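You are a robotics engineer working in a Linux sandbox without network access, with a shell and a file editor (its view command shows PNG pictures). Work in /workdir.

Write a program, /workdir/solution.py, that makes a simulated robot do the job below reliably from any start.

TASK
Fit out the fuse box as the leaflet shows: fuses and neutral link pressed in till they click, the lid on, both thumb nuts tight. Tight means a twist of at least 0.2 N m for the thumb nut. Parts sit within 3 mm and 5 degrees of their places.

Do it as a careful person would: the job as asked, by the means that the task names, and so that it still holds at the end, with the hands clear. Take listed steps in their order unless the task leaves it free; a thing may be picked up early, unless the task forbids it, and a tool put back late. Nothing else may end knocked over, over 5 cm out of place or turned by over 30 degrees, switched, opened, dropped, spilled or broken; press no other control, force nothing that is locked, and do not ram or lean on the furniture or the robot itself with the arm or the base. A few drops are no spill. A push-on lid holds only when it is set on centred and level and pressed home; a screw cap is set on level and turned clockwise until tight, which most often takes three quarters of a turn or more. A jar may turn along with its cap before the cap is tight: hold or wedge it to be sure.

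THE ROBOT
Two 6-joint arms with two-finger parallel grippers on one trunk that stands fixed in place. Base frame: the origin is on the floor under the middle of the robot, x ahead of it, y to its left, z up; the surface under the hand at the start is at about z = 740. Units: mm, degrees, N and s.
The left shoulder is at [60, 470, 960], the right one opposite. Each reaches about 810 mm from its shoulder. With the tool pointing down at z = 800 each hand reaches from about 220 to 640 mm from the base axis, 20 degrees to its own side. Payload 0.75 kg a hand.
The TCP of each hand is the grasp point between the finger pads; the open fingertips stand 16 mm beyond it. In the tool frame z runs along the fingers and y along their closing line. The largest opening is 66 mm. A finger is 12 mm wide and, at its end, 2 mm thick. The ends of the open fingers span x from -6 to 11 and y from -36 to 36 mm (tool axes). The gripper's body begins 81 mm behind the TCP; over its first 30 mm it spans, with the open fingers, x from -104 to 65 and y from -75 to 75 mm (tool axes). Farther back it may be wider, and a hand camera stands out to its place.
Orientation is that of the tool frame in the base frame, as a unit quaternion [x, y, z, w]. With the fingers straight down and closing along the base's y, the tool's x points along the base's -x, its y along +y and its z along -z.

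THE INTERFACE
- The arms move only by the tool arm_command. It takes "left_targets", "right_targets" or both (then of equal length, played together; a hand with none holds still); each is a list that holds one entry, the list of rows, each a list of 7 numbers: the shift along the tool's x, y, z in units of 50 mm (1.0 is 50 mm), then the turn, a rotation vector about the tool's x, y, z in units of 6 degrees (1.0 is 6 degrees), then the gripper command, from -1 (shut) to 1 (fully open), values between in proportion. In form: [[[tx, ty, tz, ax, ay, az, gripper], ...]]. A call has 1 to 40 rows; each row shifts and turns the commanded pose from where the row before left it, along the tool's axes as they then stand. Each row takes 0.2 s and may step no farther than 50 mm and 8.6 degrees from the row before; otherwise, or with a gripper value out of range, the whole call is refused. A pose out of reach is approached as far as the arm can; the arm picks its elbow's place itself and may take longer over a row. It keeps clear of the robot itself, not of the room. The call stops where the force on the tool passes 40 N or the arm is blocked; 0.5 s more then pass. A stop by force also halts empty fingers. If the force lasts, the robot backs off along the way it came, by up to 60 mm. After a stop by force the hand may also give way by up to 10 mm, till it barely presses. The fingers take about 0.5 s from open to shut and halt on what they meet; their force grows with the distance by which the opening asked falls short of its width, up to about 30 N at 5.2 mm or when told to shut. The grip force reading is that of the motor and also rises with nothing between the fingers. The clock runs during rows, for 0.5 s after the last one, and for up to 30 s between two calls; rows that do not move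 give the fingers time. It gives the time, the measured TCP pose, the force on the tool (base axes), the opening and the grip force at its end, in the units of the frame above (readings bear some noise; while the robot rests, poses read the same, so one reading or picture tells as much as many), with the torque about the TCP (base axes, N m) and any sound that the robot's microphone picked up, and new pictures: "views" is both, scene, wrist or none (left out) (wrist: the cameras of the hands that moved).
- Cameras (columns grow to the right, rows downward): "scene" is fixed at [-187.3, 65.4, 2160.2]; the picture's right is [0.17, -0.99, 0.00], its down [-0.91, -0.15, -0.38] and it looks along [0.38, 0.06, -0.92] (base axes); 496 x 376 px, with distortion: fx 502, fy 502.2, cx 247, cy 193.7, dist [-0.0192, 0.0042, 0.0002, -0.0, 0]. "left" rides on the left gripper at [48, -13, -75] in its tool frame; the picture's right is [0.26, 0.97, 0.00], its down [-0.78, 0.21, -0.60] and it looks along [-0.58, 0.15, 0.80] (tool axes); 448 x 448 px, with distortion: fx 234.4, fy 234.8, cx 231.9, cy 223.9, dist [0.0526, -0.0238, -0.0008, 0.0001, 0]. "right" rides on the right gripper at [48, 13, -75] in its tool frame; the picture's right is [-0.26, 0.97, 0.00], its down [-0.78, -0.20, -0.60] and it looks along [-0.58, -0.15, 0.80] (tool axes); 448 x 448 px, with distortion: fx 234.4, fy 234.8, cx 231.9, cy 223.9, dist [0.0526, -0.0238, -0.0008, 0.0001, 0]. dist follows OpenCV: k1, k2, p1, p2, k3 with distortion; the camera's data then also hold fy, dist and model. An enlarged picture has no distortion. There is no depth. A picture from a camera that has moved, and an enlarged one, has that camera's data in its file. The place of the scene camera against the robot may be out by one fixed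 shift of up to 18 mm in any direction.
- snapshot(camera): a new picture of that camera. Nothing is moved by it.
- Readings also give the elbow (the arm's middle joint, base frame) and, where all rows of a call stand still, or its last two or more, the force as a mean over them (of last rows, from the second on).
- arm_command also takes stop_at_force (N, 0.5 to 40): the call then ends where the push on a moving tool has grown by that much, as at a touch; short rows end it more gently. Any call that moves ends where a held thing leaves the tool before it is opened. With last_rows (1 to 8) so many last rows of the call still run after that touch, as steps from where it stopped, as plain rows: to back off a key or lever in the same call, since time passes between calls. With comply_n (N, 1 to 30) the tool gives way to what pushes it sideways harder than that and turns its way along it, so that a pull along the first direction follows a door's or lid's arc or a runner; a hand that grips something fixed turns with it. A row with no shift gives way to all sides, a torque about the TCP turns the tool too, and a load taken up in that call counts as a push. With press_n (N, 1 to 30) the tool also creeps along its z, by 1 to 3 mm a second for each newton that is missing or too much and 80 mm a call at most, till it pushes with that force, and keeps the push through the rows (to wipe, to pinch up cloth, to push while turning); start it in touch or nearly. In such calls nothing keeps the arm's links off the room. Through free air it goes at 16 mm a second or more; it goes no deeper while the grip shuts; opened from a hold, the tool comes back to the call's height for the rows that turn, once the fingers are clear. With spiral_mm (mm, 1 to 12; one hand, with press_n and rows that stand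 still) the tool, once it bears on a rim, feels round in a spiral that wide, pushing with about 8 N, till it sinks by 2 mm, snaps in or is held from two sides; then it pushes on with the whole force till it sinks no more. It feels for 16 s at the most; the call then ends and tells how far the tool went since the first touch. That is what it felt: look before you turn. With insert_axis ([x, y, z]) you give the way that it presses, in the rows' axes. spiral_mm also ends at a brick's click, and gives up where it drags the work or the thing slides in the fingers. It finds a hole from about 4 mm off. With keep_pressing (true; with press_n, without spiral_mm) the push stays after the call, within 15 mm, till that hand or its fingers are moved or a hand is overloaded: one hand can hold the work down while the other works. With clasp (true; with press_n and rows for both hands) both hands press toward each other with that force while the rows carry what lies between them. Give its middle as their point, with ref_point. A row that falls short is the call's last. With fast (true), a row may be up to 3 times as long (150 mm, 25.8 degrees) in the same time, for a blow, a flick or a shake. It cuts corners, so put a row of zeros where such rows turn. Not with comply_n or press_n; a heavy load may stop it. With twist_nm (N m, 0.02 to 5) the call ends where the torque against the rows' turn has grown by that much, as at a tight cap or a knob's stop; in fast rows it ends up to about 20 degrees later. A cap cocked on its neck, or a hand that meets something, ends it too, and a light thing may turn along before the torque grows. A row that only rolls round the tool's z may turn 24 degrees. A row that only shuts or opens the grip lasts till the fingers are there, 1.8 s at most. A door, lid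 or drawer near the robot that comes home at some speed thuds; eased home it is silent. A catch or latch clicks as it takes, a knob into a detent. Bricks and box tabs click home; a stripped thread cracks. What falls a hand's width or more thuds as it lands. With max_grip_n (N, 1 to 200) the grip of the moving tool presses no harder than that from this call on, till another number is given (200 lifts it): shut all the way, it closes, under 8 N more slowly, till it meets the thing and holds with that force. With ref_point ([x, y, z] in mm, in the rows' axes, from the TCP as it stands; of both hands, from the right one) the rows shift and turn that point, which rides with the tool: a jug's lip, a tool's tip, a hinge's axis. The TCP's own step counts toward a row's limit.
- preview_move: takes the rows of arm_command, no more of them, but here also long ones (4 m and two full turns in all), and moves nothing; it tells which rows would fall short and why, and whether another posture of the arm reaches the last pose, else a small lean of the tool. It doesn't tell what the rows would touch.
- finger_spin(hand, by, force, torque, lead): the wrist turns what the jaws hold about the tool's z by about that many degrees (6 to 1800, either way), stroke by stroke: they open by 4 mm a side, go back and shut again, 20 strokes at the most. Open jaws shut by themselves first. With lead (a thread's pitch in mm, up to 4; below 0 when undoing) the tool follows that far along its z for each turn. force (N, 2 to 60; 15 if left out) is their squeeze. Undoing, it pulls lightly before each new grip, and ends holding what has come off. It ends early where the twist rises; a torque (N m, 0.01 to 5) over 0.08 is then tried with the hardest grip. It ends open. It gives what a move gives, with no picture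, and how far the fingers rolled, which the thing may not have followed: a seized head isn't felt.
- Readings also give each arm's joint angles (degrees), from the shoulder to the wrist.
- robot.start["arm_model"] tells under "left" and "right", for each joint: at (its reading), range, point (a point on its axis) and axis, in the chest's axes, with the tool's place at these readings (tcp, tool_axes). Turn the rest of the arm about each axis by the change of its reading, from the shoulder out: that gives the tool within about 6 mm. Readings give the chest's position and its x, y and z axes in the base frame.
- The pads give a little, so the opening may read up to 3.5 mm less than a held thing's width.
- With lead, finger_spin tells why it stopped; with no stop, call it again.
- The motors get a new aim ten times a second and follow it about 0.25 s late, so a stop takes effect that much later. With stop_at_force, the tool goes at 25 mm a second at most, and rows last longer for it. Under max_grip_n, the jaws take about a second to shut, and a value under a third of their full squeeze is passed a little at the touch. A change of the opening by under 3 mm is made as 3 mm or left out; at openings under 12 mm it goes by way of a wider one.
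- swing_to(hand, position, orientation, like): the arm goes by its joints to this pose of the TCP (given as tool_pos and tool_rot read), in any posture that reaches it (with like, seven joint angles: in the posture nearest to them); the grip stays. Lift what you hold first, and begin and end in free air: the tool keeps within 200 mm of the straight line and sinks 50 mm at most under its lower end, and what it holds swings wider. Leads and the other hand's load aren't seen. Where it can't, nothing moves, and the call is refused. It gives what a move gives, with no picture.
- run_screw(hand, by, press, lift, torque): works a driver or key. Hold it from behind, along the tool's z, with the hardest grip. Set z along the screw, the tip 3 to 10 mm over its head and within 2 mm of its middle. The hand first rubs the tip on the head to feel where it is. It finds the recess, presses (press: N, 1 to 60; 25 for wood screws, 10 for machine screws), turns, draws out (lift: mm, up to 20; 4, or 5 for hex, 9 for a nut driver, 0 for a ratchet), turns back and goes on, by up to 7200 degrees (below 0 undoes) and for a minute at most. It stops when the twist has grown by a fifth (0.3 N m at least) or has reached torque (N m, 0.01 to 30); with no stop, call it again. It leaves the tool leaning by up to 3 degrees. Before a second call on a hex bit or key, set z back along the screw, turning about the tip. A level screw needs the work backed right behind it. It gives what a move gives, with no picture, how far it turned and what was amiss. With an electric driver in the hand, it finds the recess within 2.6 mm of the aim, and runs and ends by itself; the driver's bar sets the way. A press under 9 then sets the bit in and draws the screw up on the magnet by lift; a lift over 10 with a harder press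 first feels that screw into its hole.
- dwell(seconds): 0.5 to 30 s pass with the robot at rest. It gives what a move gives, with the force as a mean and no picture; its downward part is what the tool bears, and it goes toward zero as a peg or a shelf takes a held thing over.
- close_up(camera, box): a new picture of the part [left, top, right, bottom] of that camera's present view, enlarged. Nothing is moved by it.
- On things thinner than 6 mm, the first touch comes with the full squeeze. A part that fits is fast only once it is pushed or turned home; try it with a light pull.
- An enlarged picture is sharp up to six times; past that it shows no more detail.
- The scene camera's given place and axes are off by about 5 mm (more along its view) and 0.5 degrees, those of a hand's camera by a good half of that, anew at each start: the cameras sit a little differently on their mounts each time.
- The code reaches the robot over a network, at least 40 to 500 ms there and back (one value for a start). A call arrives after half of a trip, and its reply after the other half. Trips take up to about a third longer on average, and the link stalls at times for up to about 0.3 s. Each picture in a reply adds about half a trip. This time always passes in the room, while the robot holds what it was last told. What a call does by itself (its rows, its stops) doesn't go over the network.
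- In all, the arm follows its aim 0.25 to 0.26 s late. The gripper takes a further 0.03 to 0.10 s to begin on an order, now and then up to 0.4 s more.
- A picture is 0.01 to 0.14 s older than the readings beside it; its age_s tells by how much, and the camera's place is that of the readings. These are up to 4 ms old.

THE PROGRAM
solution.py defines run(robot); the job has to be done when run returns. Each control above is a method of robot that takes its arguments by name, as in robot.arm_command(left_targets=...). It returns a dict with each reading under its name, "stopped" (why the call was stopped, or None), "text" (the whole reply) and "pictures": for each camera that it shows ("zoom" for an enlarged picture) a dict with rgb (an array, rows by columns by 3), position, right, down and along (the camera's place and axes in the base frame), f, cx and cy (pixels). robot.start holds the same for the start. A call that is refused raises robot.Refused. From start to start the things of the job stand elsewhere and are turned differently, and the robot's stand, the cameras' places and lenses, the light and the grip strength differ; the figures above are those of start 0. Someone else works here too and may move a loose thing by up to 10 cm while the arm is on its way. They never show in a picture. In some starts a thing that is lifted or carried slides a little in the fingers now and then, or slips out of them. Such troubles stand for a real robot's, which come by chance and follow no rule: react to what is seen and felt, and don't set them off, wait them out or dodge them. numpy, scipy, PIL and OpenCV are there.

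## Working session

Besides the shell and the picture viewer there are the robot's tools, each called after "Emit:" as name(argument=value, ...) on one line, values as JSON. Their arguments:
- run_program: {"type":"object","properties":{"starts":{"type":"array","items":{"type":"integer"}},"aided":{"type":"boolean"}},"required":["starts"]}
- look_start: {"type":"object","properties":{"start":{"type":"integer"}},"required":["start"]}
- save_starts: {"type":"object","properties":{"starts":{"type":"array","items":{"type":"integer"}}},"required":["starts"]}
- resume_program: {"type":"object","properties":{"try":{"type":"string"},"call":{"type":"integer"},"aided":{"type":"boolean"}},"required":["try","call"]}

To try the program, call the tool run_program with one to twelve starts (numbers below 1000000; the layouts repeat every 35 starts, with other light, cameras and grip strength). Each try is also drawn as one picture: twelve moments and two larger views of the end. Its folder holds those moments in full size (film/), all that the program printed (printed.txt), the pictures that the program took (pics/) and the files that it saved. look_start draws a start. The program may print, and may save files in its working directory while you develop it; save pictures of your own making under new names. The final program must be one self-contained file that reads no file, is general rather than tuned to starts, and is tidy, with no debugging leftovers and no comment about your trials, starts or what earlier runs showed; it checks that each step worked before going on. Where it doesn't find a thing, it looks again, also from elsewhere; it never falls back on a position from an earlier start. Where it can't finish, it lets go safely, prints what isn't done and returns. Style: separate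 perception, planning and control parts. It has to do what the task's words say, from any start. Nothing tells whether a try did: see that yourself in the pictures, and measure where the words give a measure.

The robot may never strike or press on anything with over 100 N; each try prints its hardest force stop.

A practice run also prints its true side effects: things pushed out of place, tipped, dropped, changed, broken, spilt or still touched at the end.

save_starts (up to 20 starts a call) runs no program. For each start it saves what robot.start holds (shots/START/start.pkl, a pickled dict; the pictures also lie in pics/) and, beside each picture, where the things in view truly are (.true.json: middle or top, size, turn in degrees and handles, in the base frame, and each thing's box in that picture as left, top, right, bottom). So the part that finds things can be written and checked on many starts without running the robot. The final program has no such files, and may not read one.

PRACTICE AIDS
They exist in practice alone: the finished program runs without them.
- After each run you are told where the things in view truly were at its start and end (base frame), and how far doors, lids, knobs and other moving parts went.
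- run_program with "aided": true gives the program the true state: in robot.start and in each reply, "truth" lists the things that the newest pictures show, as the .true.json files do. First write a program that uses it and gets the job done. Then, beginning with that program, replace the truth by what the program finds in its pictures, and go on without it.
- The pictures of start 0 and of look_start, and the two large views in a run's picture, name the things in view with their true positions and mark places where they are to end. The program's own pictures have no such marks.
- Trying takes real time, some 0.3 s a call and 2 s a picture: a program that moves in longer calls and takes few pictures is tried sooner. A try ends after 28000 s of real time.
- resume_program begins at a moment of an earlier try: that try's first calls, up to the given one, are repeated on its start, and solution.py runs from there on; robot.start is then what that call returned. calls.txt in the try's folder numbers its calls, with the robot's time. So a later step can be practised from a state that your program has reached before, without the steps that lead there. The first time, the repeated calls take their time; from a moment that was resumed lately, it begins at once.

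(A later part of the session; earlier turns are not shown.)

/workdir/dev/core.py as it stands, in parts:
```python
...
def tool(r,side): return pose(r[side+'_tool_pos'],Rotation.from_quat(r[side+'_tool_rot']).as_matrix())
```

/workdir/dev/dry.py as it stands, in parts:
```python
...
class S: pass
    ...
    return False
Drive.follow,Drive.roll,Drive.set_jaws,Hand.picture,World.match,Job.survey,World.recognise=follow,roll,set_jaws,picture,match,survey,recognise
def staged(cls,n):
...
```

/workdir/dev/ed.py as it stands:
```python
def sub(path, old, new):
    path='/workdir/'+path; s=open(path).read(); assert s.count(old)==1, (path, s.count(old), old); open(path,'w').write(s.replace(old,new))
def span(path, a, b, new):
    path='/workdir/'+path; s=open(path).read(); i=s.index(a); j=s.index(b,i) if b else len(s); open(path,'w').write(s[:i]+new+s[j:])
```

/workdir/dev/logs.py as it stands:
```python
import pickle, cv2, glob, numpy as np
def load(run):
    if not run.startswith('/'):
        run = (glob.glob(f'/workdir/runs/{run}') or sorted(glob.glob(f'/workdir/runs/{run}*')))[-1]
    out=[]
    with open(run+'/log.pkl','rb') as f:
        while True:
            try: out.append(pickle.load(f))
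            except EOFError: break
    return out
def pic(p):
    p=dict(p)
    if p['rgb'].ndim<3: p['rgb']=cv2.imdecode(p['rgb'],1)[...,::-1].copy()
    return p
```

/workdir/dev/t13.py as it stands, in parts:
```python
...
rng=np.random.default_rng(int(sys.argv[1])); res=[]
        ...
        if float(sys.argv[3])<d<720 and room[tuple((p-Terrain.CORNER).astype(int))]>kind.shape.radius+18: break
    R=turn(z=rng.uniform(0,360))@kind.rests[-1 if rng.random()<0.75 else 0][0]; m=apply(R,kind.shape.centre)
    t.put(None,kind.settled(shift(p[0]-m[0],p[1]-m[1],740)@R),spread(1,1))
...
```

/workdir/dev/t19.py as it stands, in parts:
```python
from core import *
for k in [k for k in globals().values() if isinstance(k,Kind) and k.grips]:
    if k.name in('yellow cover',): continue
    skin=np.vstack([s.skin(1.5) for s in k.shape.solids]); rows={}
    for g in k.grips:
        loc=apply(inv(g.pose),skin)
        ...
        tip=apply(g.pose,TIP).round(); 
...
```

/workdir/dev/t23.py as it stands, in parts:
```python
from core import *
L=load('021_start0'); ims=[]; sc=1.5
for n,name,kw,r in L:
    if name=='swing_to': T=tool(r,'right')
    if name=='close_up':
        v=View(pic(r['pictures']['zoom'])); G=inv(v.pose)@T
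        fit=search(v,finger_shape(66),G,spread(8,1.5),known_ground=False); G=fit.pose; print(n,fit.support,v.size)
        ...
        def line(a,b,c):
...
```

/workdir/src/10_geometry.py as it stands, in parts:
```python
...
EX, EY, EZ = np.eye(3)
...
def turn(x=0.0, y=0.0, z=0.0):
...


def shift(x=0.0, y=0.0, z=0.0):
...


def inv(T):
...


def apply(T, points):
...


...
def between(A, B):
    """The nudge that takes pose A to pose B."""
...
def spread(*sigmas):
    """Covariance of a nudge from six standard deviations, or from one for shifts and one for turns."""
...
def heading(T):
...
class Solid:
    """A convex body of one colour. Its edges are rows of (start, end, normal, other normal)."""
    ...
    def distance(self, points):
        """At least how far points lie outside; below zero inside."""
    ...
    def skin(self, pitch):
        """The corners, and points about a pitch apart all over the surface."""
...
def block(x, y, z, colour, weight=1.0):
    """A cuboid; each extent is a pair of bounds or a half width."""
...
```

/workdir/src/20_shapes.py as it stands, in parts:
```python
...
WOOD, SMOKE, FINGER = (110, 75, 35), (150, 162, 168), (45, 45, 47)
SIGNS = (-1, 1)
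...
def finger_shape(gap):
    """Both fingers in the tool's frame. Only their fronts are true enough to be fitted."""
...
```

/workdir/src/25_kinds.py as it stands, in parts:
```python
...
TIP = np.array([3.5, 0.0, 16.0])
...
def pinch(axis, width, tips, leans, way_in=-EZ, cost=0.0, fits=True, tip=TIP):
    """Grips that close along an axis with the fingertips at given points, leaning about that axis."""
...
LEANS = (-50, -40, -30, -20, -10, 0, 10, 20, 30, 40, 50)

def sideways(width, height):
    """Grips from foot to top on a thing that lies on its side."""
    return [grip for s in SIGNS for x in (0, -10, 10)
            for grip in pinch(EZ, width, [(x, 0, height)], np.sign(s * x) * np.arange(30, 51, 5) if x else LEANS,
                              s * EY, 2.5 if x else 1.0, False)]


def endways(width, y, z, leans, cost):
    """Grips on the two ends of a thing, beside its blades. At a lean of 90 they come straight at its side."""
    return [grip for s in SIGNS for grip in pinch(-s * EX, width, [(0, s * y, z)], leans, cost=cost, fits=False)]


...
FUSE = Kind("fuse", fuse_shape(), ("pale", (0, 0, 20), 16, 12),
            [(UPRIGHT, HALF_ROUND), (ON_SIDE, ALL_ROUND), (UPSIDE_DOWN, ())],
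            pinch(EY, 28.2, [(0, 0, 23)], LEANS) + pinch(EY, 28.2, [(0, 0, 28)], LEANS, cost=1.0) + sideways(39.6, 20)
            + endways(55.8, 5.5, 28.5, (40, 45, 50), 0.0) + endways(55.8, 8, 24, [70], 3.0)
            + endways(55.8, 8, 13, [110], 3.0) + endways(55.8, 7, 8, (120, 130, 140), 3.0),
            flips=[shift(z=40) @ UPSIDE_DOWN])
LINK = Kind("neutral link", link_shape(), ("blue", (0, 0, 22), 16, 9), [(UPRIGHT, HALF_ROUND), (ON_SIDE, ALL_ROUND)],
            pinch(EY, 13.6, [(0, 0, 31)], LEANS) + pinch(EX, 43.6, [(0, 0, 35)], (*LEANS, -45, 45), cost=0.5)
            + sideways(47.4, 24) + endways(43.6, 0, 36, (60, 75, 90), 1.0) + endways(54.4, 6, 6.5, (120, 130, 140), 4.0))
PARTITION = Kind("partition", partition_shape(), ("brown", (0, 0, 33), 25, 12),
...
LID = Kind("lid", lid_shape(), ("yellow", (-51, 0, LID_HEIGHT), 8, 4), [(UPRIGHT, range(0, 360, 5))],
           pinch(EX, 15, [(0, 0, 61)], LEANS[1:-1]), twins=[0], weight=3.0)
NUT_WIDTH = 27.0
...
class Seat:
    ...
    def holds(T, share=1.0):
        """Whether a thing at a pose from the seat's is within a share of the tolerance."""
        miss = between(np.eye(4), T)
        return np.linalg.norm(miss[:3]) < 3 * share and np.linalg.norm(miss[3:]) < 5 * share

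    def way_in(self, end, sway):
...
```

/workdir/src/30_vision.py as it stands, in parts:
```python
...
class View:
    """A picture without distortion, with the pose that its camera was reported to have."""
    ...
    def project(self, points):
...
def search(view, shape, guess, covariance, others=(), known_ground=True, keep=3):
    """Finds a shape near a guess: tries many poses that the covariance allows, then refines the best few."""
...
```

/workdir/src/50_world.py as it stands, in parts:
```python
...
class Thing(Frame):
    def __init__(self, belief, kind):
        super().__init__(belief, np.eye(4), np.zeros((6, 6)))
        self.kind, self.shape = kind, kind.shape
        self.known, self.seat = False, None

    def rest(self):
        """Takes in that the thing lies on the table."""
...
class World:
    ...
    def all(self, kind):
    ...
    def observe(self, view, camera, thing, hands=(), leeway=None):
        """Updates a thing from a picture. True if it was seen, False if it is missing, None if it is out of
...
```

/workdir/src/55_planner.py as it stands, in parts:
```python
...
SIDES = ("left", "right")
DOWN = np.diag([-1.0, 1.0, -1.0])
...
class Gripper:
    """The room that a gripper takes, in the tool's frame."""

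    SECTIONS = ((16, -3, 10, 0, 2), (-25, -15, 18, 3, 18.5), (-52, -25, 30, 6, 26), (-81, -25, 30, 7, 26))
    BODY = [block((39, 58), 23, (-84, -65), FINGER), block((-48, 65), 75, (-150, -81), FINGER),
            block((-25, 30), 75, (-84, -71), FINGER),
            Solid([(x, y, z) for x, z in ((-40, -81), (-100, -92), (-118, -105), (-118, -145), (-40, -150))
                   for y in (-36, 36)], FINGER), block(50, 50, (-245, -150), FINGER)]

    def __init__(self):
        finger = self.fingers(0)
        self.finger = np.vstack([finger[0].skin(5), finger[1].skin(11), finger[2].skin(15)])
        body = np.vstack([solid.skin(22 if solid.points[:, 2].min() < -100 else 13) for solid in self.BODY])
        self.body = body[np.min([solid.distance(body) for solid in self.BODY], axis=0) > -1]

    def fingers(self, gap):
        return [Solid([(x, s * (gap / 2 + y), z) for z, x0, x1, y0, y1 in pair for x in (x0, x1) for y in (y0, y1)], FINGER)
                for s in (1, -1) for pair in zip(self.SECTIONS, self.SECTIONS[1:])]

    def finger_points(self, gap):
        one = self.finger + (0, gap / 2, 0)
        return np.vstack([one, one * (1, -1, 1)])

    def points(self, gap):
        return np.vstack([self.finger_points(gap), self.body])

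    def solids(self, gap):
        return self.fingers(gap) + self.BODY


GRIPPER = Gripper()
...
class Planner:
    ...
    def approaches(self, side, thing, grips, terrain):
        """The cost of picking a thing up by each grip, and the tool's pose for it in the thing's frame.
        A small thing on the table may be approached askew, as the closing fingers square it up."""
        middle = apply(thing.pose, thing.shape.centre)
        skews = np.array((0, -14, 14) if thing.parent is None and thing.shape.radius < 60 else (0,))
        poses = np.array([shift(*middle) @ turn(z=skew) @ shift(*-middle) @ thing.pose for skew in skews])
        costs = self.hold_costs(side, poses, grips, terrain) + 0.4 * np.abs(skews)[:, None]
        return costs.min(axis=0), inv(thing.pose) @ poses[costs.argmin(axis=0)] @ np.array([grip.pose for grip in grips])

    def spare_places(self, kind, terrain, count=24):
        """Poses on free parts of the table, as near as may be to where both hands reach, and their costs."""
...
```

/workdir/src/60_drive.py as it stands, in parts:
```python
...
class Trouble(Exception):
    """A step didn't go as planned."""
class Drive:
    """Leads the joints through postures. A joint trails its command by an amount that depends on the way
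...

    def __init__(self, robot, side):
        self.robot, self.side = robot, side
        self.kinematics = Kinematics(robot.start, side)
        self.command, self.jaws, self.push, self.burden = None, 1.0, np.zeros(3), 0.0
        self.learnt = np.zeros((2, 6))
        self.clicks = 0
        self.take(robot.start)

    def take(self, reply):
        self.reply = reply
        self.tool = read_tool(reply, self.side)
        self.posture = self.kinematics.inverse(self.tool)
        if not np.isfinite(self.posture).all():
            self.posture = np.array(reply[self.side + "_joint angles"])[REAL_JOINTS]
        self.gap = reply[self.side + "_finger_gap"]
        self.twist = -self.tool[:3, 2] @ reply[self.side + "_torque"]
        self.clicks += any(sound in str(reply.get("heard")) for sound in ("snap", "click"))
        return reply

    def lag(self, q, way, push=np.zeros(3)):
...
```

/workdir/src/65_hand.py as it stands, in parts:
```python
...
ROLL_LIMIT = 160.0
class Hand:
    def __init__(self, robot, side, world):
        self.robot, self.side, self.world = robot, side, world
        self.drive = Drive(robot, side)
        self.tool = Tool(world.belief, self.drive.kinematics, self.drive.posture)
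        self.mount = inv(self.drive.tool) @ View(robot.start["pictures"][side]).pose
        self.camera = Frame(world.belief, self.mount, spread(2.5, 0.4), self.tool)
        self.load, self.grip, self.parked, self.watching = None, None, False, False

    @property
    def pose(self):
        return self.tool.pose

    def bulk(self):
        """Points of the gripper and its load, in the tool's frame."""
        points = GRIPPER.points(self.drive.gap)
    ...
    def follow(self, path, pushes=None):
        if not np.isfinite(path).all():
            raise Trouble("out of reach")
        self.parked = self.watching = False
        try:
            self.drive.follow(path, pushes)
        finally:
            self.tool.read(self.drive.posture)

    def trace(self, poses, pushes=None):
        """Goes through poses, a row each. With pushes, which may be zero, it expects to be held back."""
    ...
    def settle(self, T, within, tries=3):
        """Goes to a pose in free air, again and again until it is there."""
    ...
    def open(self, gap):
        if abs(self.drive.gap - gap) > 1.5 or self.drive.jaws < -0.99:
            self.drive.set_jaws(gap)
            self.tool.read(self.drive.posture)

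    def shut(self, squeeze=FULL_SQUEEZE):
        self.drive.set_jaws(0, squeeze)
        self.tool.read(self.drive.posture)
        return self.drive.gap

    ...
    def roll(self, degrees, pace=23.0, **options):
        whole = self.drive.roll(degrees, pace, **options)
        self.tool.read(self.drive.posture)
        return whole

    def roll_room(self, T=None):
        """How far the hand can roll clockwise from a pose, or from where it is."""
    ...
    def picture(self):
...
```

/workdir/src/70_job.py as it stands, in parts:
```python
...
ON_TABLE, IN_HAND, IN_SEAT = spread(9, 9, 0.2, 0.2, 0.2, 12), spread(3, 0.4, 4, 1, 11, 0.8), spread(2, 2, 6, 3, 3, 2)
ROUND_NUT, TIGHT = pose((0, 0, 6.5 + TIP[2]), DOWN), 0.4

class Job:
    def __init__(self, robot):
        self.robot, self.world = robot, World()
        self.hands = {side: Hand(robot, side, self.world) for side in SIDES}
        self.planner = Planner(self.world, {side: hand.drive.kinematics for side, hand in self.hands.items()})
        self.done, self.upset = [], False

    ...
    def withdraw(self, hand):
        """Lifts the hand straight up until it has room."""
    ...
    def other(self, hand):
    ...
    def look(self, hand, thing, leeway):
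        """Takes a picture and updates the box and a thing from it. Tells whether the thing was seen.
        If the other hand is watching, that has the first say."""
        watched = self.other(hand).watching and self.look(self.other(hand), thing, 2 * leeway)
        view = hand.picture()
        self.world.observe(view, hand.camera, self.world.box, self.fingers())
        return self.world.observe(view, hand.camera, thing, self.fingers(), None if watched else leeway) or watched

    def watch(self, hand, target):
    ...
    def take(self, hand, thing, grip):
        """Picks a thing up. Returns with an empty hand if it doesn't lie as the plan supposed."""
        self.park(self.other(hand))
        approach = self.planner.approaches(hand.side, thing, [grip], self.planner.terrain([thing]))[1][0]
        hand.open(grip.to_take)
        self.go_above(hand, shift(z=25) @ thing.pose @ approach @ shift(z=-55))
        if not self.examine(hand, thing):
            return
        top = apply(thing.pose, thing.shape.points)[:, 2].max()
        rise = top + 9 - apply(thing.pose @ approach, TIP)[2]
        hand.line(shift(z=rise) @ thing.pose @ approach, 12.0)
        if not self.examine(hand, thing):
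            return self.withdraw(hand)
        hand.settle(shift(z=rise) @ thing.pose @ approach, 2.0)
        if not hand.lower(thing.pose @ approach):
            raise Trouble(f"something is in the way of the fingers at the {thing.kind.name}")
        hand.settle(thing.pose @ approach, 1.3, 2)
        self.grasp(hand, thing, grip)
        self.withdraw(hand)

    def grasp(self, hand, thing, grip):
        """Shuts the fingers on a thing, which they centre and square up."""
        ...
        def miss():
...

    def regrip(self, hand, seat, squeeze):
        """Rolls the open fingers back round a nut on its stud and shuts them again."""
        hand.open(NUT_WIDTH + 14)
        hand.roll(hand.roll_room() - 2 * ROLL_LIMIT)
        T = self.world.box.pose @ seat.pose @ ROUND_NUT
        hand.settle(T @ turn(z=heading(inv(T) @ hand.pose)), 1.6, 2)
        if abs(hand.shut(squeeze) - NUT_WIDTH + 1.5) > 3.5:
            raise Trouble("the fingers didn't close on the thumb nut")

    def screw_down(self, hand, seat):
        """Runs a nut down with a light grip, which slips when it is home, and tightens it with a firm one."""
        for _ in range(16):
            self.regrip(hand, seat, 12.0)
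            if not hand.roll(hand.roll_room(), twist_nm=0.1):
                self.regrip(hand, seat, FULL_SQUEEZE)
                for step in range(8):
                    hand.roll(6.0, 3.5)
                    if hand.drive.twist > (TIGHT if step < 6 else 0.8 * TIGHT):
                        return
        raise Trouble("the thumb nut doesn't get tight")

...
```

View /workdir/tmp/a.png

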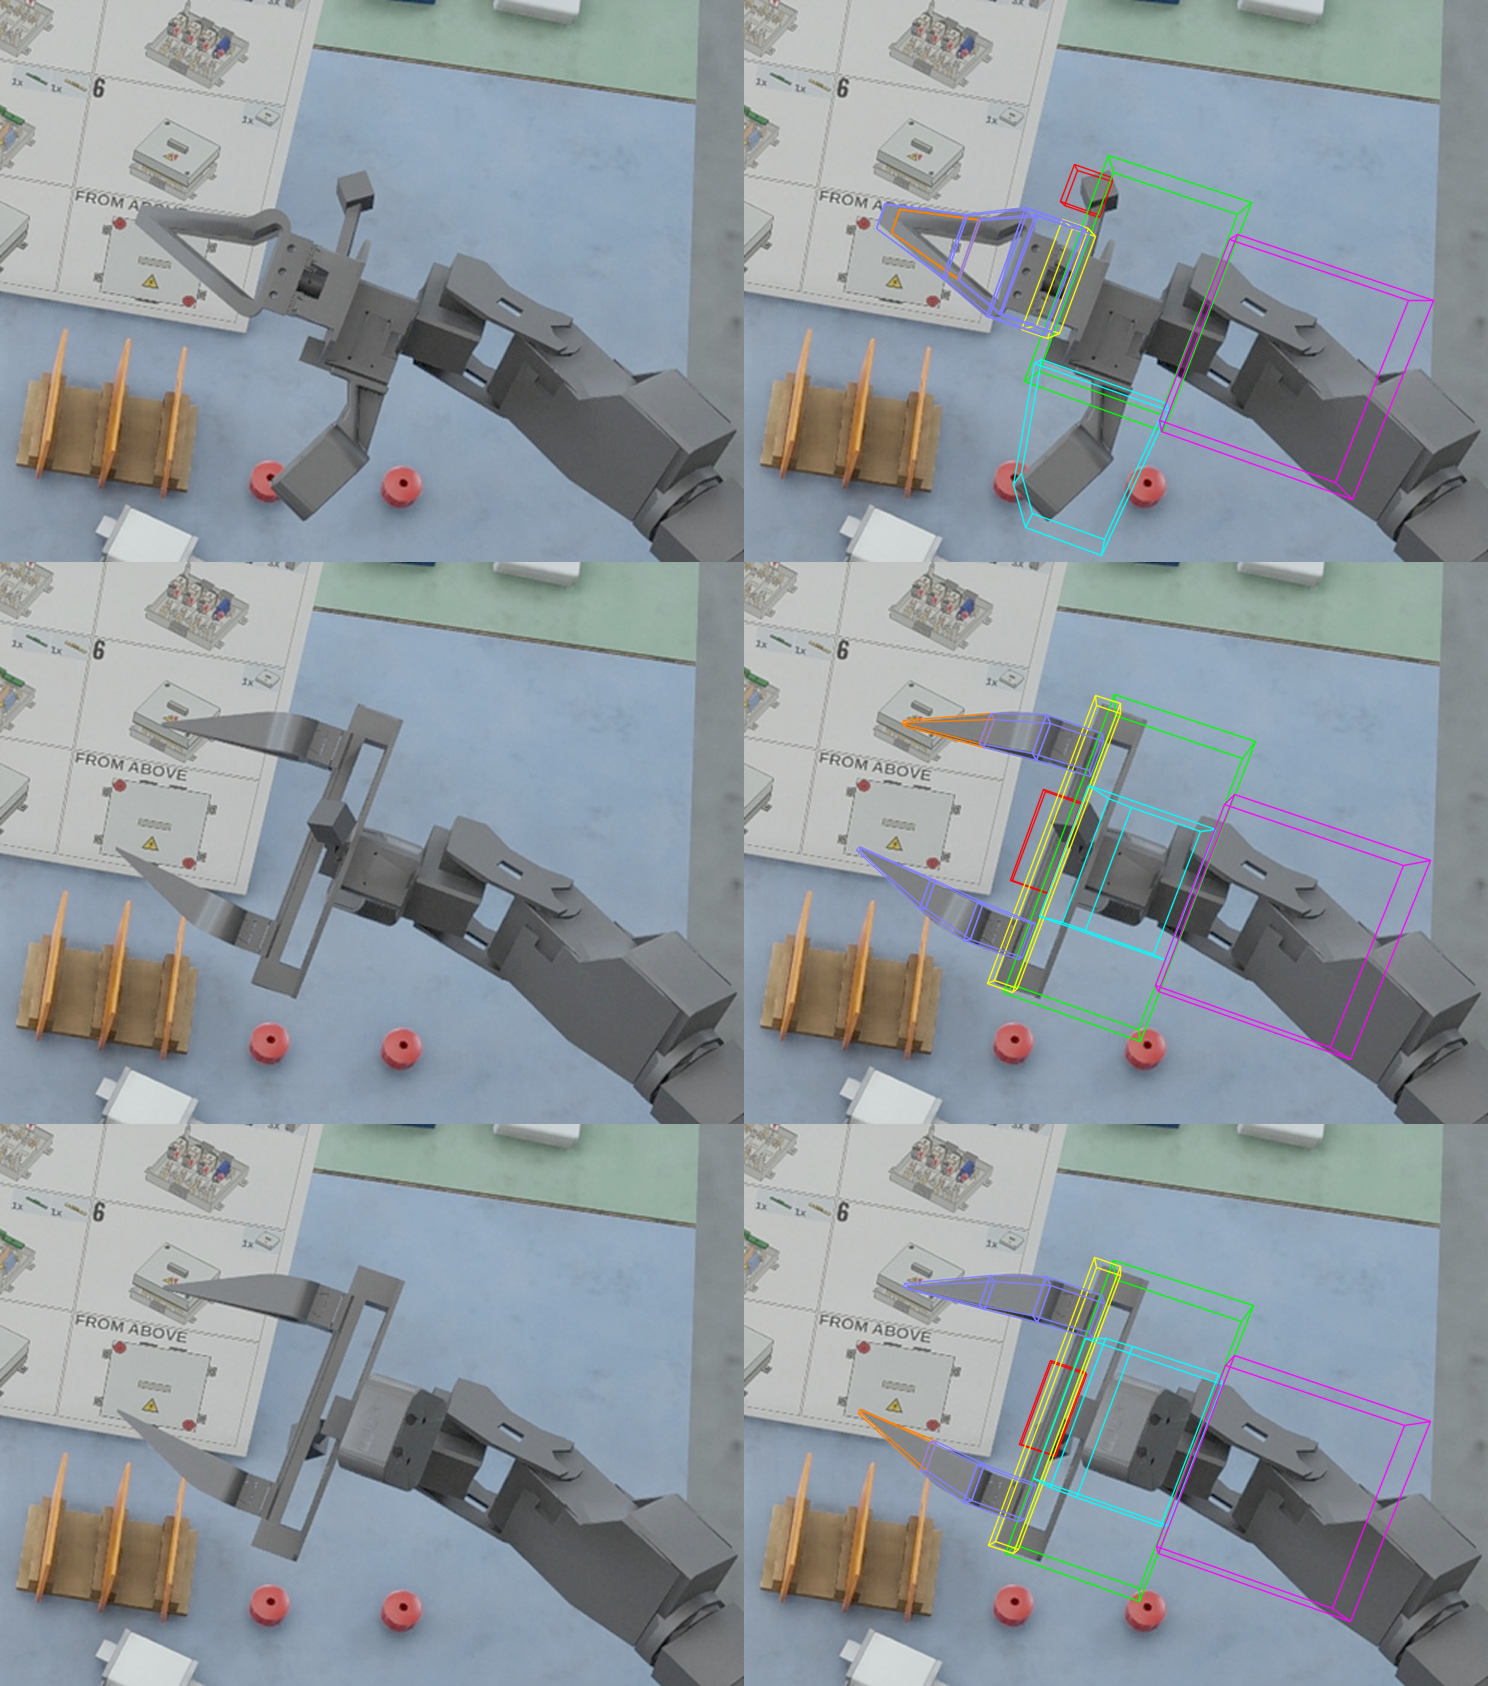

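```bash
cd /workdir/dev; cat > t24.py <<'EOF'
from core import *
L=load('021_start0'); ims=[]; k=0; sc=2.6
for n,name,kw,r in L:
    if name=='swing_to': T=tool(r,'right')
    if name=='close_up':
        v=View(pic(r['pictures']['zoom'])); G=inv(v.pose)@T
        G=search(v,finger_shape(66),G,spread(8,1.5),known_ground=False).pose
        print(apply(inv(G),[0,0,0]))
        u,z=np.meshgrid(np.arange(-130,100,1/sc),np.arange(-260,30,1/sc))
        P=np.dstack([u,0*u,z]) if k==0 else np.dstack([0*u+(20 if k==1 else -60),u+15,z])
        im=cv2.remap(v.rgb,v.project(apply(G,P)).astype(np.float32),None,cv2.INTER_CUBIC); im=np.clip((im/255.)**0.6*255,0,255).astype(np.uint8)
        for a in range(-120,100,20):
            x=int((a-(0 if k==0 else 15)+130)*sc); cv2.line(im,(x,0),(x,2000),(255,255,0) if a else (255,0,0),1); cv2.putText(im,str(a),(x+2,12),0,0.4,(255,0,0),1)
        for a in range(-240,30,20):
            y=int((a+260)*sc); cv2.line(im,(0,y),(2000,y),(255,255,0),1); cv2.putText(im,str(a),(2,y-2),0,0.4,(255,0,0),1)
        ims.append(im if k==0 else im[:,int(25*sc):int(205*sc)]); k+=1
Image.fromarray(np.hstack(ims)).save('/workdir/tmp/a.png')
EOF
python3 t24.py
```

```text
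[    9.39 -1138.88  -119.39]
[1136.92  -20.32 -119.47]
[-1136.13    14.    -123.02]
```

View /workdir/tmp/a.png

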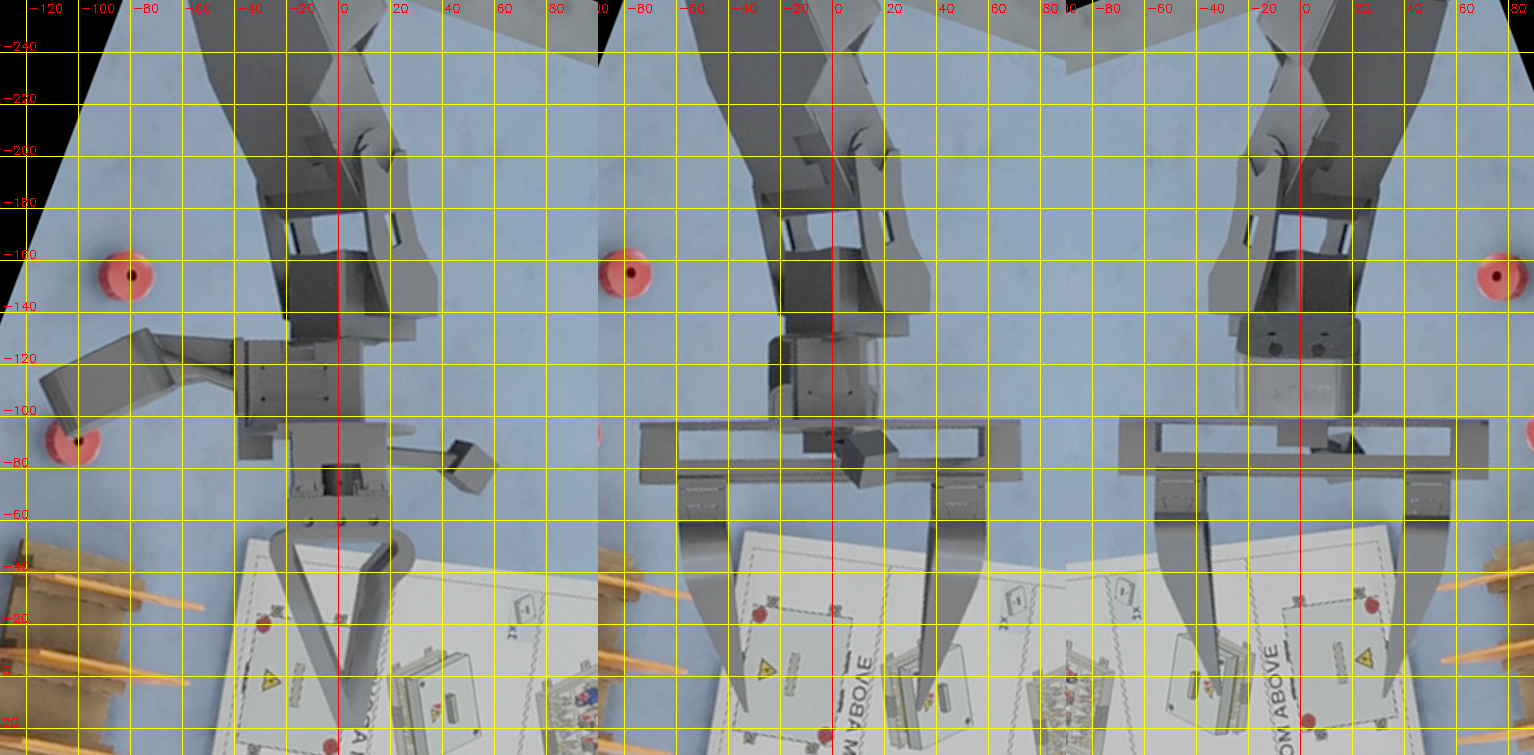

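```bash
cd /workdir/dev; python3 - <<'EOF'
from ed import *
span('src/55_planner.py','    SECTIONS = (','    def fingers(self, gap):','''    SECTIONS = ((16, -3, 10, 0, 2), (-25, -16, 18, 3, 18.5), (-43, -25, 29, 5, 25), (-75, -25, 27, 6, 26))
    BRACKET = ((-25, -83), (-40, -83), (-104, -92), (-116, -113), (-74, -135), (14, -131), (14, -98))
    BODY = [block(21, 75, (-99, -74), FINGER), block((20, 64), 26, (-96, -68), FINGER),
            Solid([(x, y, z) for x, z in BRACKET for y in (-26, 26)], FINGER), block(38, 38, (-245, -130), FINGER)]

    def __init__(self):
        finger = self.fingers(0)
        self.finger = np.vstack([finger[0].skin(5), finger[1].skin(10), finger[2].skin(14)])
        body = np.vstack([solid.skin(16 if solid.points[:, 2].min() < -140 else 10) for solid in self.BODY])
        self.body = body[np.min([solid.distance(body) for solid in self.BODY], axis=0) > -1]

''')
span('src/25_kinds.py','def sideways(width, height):','def endways(','''def sideways(width, height, ahead, up):
    """Grips from foot to top on a thing that lies on its side. At the farthest lean the fingertips go
    ahead of its middle and up from it by so much."""
    return [grip for s in SIGNS for lean in (*LEANS, -45, 45) for grip in
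            pinch(EZ, width, [(-s * ahead * lean / 50, -s * up * abs(lean) / 50, height)], [lean], s * EY, 1.0, False)]


''')
sub('src/25_kinds.py','+ sideways(39.6, 20)\n','+ sideways(39.6, 20, 7, 5)\n')
sub('src/25_kinds.py','            + sideways(47.4, 24) + endways(43.6, 0, 36, (60, 75, 90), 1.0) + endways(54.4, 6, 6.5, (120, 130, 140), 4.0))',
 '            + sideways(47.4, 24, -8, 0) + endways(43.6, 0, 36, (60, 75, 90), 1.0)\n            + endways(54.4, 6, 6.5, (120, 130, 140), 4.0))')
# shared readings
sub('src/60_drive.py','''    def __init__(self, robot, side):
        self.robot, self.side = robot, side
''','''    def __init__(self, robot, side, readers):
        self.robot, self.side, self.readers = robot, side, readers
''')
sub('src/60_drive.py','''        self.take(robot.start)

    def take(self, reply):
        self.reply = reply
''','''        self.read(robot.start)

    def take(self, reply):
        """Passes a reply on to all who read it, for an arm at rest creeps too."""
        for reader in self.readers:
            reader.read(reply)
        return reply

    def read(self, reply):
        self.reply = reply
''')
sub('src/60_drive.py','''("snap", "click"))
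        return reply
''','''("snap", "click"))
''')
sub('src/65_hand.py','''    def __init__(self, robot, side, world):
        self.robot, self.side, self.world = robot, side, world
        self.drive = Drive(robot, side)
''','''    def __init__(self, robot, side, world, hands):
        self.robot, self.side = robot, side
        self.drive = Drive(robot, side, hands)
''')
sub('src/65_hand.py','''        self.load, self.grip, self.parked, self.watching = None, None, False, False

''','''        self.load, self.grip, self.parked, self.watching = None, None, False, False
        hands.append(self)

    def read(self, reply):
        self.drive.read(reply)
        self.tool.read(self.drive.posture)

''')
sub('src/65_hand.py','''        try:
            self.drive.follow(path, pushes)
        finally:
            self.tool.read(self.drive.posture)
''','''        self.drive.follow(path, pushes)
''')
sub('src/65_hand.py','''            self.drive.set_jaws(gap)
            self.tool.read(self.drive.posture)
''','''            self.drive.set_jaws(gap)
''')
sub('src/65_hand.py','''        self.drive.set_jaws(0, squeeze)
        self.tool.read(self.drive.posture)
''','''        self.drive.set_jaws(0, squeeze)
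''')
sub('src/65_hand.py','''        whole = self.drive.roll(degrees, pace, **options)
        self.tool.read(self.drive.posture)
        return whole
''','''        return self.drive.roll(degrees, pace, **options)
''')
sub('src/70_job.py','''        self.hands = {side: Hand(robot, side, self.world) for side in SIDES}
''','''        readers = []
        self.hands = {side: Hand(robot, side, self.world, readers) for side in SIDES}
''')
# nut
span('src/70_job.py','    def regrip(self, hand, seat, squeeze):','    def screw_down(','''    def regrip(self, hand, seat, squeeze):
        """Rolls the open fingers back round a nut on its stud, keeping them centred, and shuts them again."""
        T = self.world.box.pose @ seat.pose @ ROUND_NUT
        hand.open(NUT_GAP)
        hand.settle(T @ turn(z=heading(inv(T) @ hand.pose)), 2.5, 3)
        if not hand.roll(hand.roll_room() - 2 * ROLL_LIMIT, twist_nm=0.5):
            raise Trouble("something is in the way of the fingers round the thumb nut")
        hand.settle(T @ turn(z=heading(inv(T) @ hand.pose)), 1.2, 3)
        if abs(hand.shut(squeeze) - NUT_WIDTH + 1.5) > 3.5:
            raise Trouble("the fingers didn't close on the thumb nut")

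''')
sub('src/70_job.py','''            if not hand.roll(hand.roll_room(), twist_nm=0.1):''','''            if not hand.roll(hand.roll_room(), 12.0, twist_nm=0.1):''')
sub('src/70_job.py','''            hand.open(NUT_WIDTH + 14)
            self.go_above''','''            hand.open(NUT_GAP)
            self.go_above''')
sub('src/70_job.py','''        hand.open(NUT_WIDTH + 14)
        nut.put''','''        hand.open(NUT_GAP)
        nut.put''')
sub('src/70_job.py','ROUND_NUT, TIGHT = pose((0, 0, 6.5 + TIP[2]), DOWN), 0.4','ROUND_NUT, NUT_GAP, TIGHT = pose((0, 0, 6.5 + TIP[2]), DOWN), 46.0, 0.4')
# lid as landmark
sub('src/70_job.py','''        view = hand.picture()
        self.world.observe(view, hand.camera, self.world.box, self.fingers())
        return''','''        view = hand.picture()
        for landmark in [self.world.box, *(lid for lid in self.world.all(LID) if lid.seat)]:
            self.world.observe(view, hand.camera, landmark, self.fingers())
        return''')
sub('src/25_kinds.py','''        miss = between(np.eye(4), T)
        return np.linalg.norm(miss[:3])''','''        miss = between(np.eye(4), T)
        miss[2] = max(miss[2], 0)
        return np.linalg.norm(miss[:3])''')
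sub('src/25_kinds.py','''is within a share of the tolerance."""''','''is within a share of the tolerance. It can't be too low."""''')
# shunned grips
sub('src/50_world.py','''        self.known, self.seat = False, None

''','''        self.known, self.seat, self.failed_grips = False, None, []

''')
sub('src/55_planner.py','''+ 0.4 * np.abs(skews)[:, None]
''','''+ 0.4 * np.abs(skews)[:, None]
        costs += [5 * sum(np.allclose(grip.pose[:3, 2:], other.pose[:3, 2:], atol=0.1) for other in thing.failed_grips)
                  for grip in grips]
''')
sub('src/70_job.py','''        hand.settle(shift(z=rise) @ thing.pose @ approach, 2.0)
''','''        hand.settle(shift(z=rise) @ thing.pose @ approach, 2.0)
        thing.failed_grips.append(grip)
''')
sub('src/70_job.py','''        self.grasp(hand, thing, grip)
        self.withdraw(hand)
''','''        self.grasp(hand, thing, grip)
        thing.failed_grips.clear()
        self.withdraw(hand)
''')
s=open('/workdir/dev/dry.py').read()
s=s.replace("Drive.follow,Drive.roll,Drive.set_jaws,","""def synced(fn):
    def w(d,*a,**k):
        try: return fn(d,*a,**k)
        finally: S.job.hands[d.side].tool.read(d.posture)
    return w
follow,roll,set_jaws=map(synced,(follow,roll,set_jaws))
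Drive.follow,Drive.roll,Drive.set_jaws,""")
open('/workdir/dev/dry.py','w').write(s)
sub('dev/t13.py','kind.rests[-1 if rng.random()<0.75 else 0][0]','kind.rests[1 if rng.random()<0.75 and kind in(FUSE,LINK) else 0][0]')
EOF
python3 t19.py | head -12; python3 -c "
from core import *
print(len(GRIPPER.body),len(GRIPPER.finger))"
export OMP_NUM_THREADS=1 OPENBLAS_NUM_THREADS=1; (python3 dry.py 5 13 19 3 > ../tmp/dryA.txt 2>&1 &) ; python3 t13.py 1 220 640; cat ../tmp/dryA.txt
```

```text
wide grommet
narrow grommet
fuse
  w 39.6 tip [7, 5, 20] z [0.77, 0.64, 0.0] [(4.0, 0.0, 50.0), (6.5, 0.0, 50.0)]
  w 55.8 tip [0, 8, 13] z [0.0, 0.94, 0.34] [(4.0, 0.0, 73.0)]
  w 55.8 tip [0, 7, 8] z [0.0, 0.77, 0.64] [(4.4, 0.0, 73.0), (4.5, 0.0, 73.0)]
  w 55.8 tip [0, 7, 8] z [0.0, 0.64, 0.77] [(3.9, 0.0, 73.0), (4.0, 0.0, 73.0)]
neutral link
  w 13.6 tip [0, 0, 31] z [0.77, 0.0, 0.64] [(2.8, 0.0, 57.0)]
  w 13.6 tip [0, 0, 31] z [0.64, 0.0, 0.77] [(2.8, 0.0, 57.0)]
  w 13.6 tip [0, 0, 31] z [0.5, 0.0, 0.87] [(2.8, 0.0, 59.0)]
  w 13.6 tip [0, 0, 31] z [0.34, 0.0, 0.94] [(2.8, 0.0, 61.0)]
687 237
FAIL 1 narrow grommet [601.  27.] 699 yaw 81 up
FAIL 11 wide grommet [617. -52.] 696 yaw 133 up
FAIL 1 thumb nut [594.  20.] 699 yaw 48 up
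FAIL 3 narrow grommet [ 679. -121.] 710 yaw 164 up
FAIL 14 wide grommet [633.  69.] 699 yaw 85 up
FAIL 18 thumb nut [685. 114.] 719 yaw 105 up
FAIL 10 fuse [646. -69.] 710 yaw 64 side
FAIL 15 wide grommet [608. -65.] 681 yaw -16 up
FAIL 16 narrow grommet [601. -23.] 702 yaw -8 up
640 92 1.0 | 660 57 1.0 | 680 43 0.88 | 700 26 0.85 | 5 box [473. 100.] 11s calls 126 pics 96 rows 453 {'survey': 7, 'take': 1} done 1 
   notes ['far right grommet: no way to bring a narrow grommet to its seat', 'far right grommet: no way to bring a narrow grommet to its seat', 'far right grommet: no way to bring a narrow grommet to its seat', 'far right grommet: no way to bring a narrow grommet to its seat', 'far right grommet: no way to bring a narrow grommet to its seat', 'far right grommet: no way to bring a narrow grommet to its seat', 'Not done: far right grommet, near grommet, fuse L1, fuse L2, fuse L3, neutral link, partition 1, partition 2, partition 3, green cover, yellow cover, lid, far thumb nut, near thumb nut'] 
   hits ['enter:hand/fuse box 2']
13 box [473. 200.] 78s calls 587 pics 163 rows 4492 {'survey': 1, 'take': 23, 'hand_over': 2} done 15 
   notes [] 
   hits []
19 box [473. 250.] 72s calls 567 pics 160 rows 4350 {'survey': 1, 'take': 22, 'hand_over': 2} done 15 
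   notes [] 
   hits []
```

```bash
cd /workdir && ls && wc -l src/*.py
```

```text
dev
pics
runs
shots
solution.py
src
start0
tmp
   169 src/10_geometry.py
   131 src/20_shapes.py
   163 src/25_kinds.py
   259 src/30_vision.py
   139 src/35_plan_view.py
    79 src/40_kinematics.py
   253 src/50_world.py
   315 src/55_planner.py
   125 src/60_drive.py
   120 src/65_hand.py
   496 src/70_job.py
  2249 total
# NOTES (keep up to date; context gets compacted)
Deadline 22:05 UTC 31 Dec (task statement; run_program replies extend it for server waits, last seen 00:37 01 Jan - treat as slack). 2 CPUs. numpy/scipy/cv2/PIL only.
```

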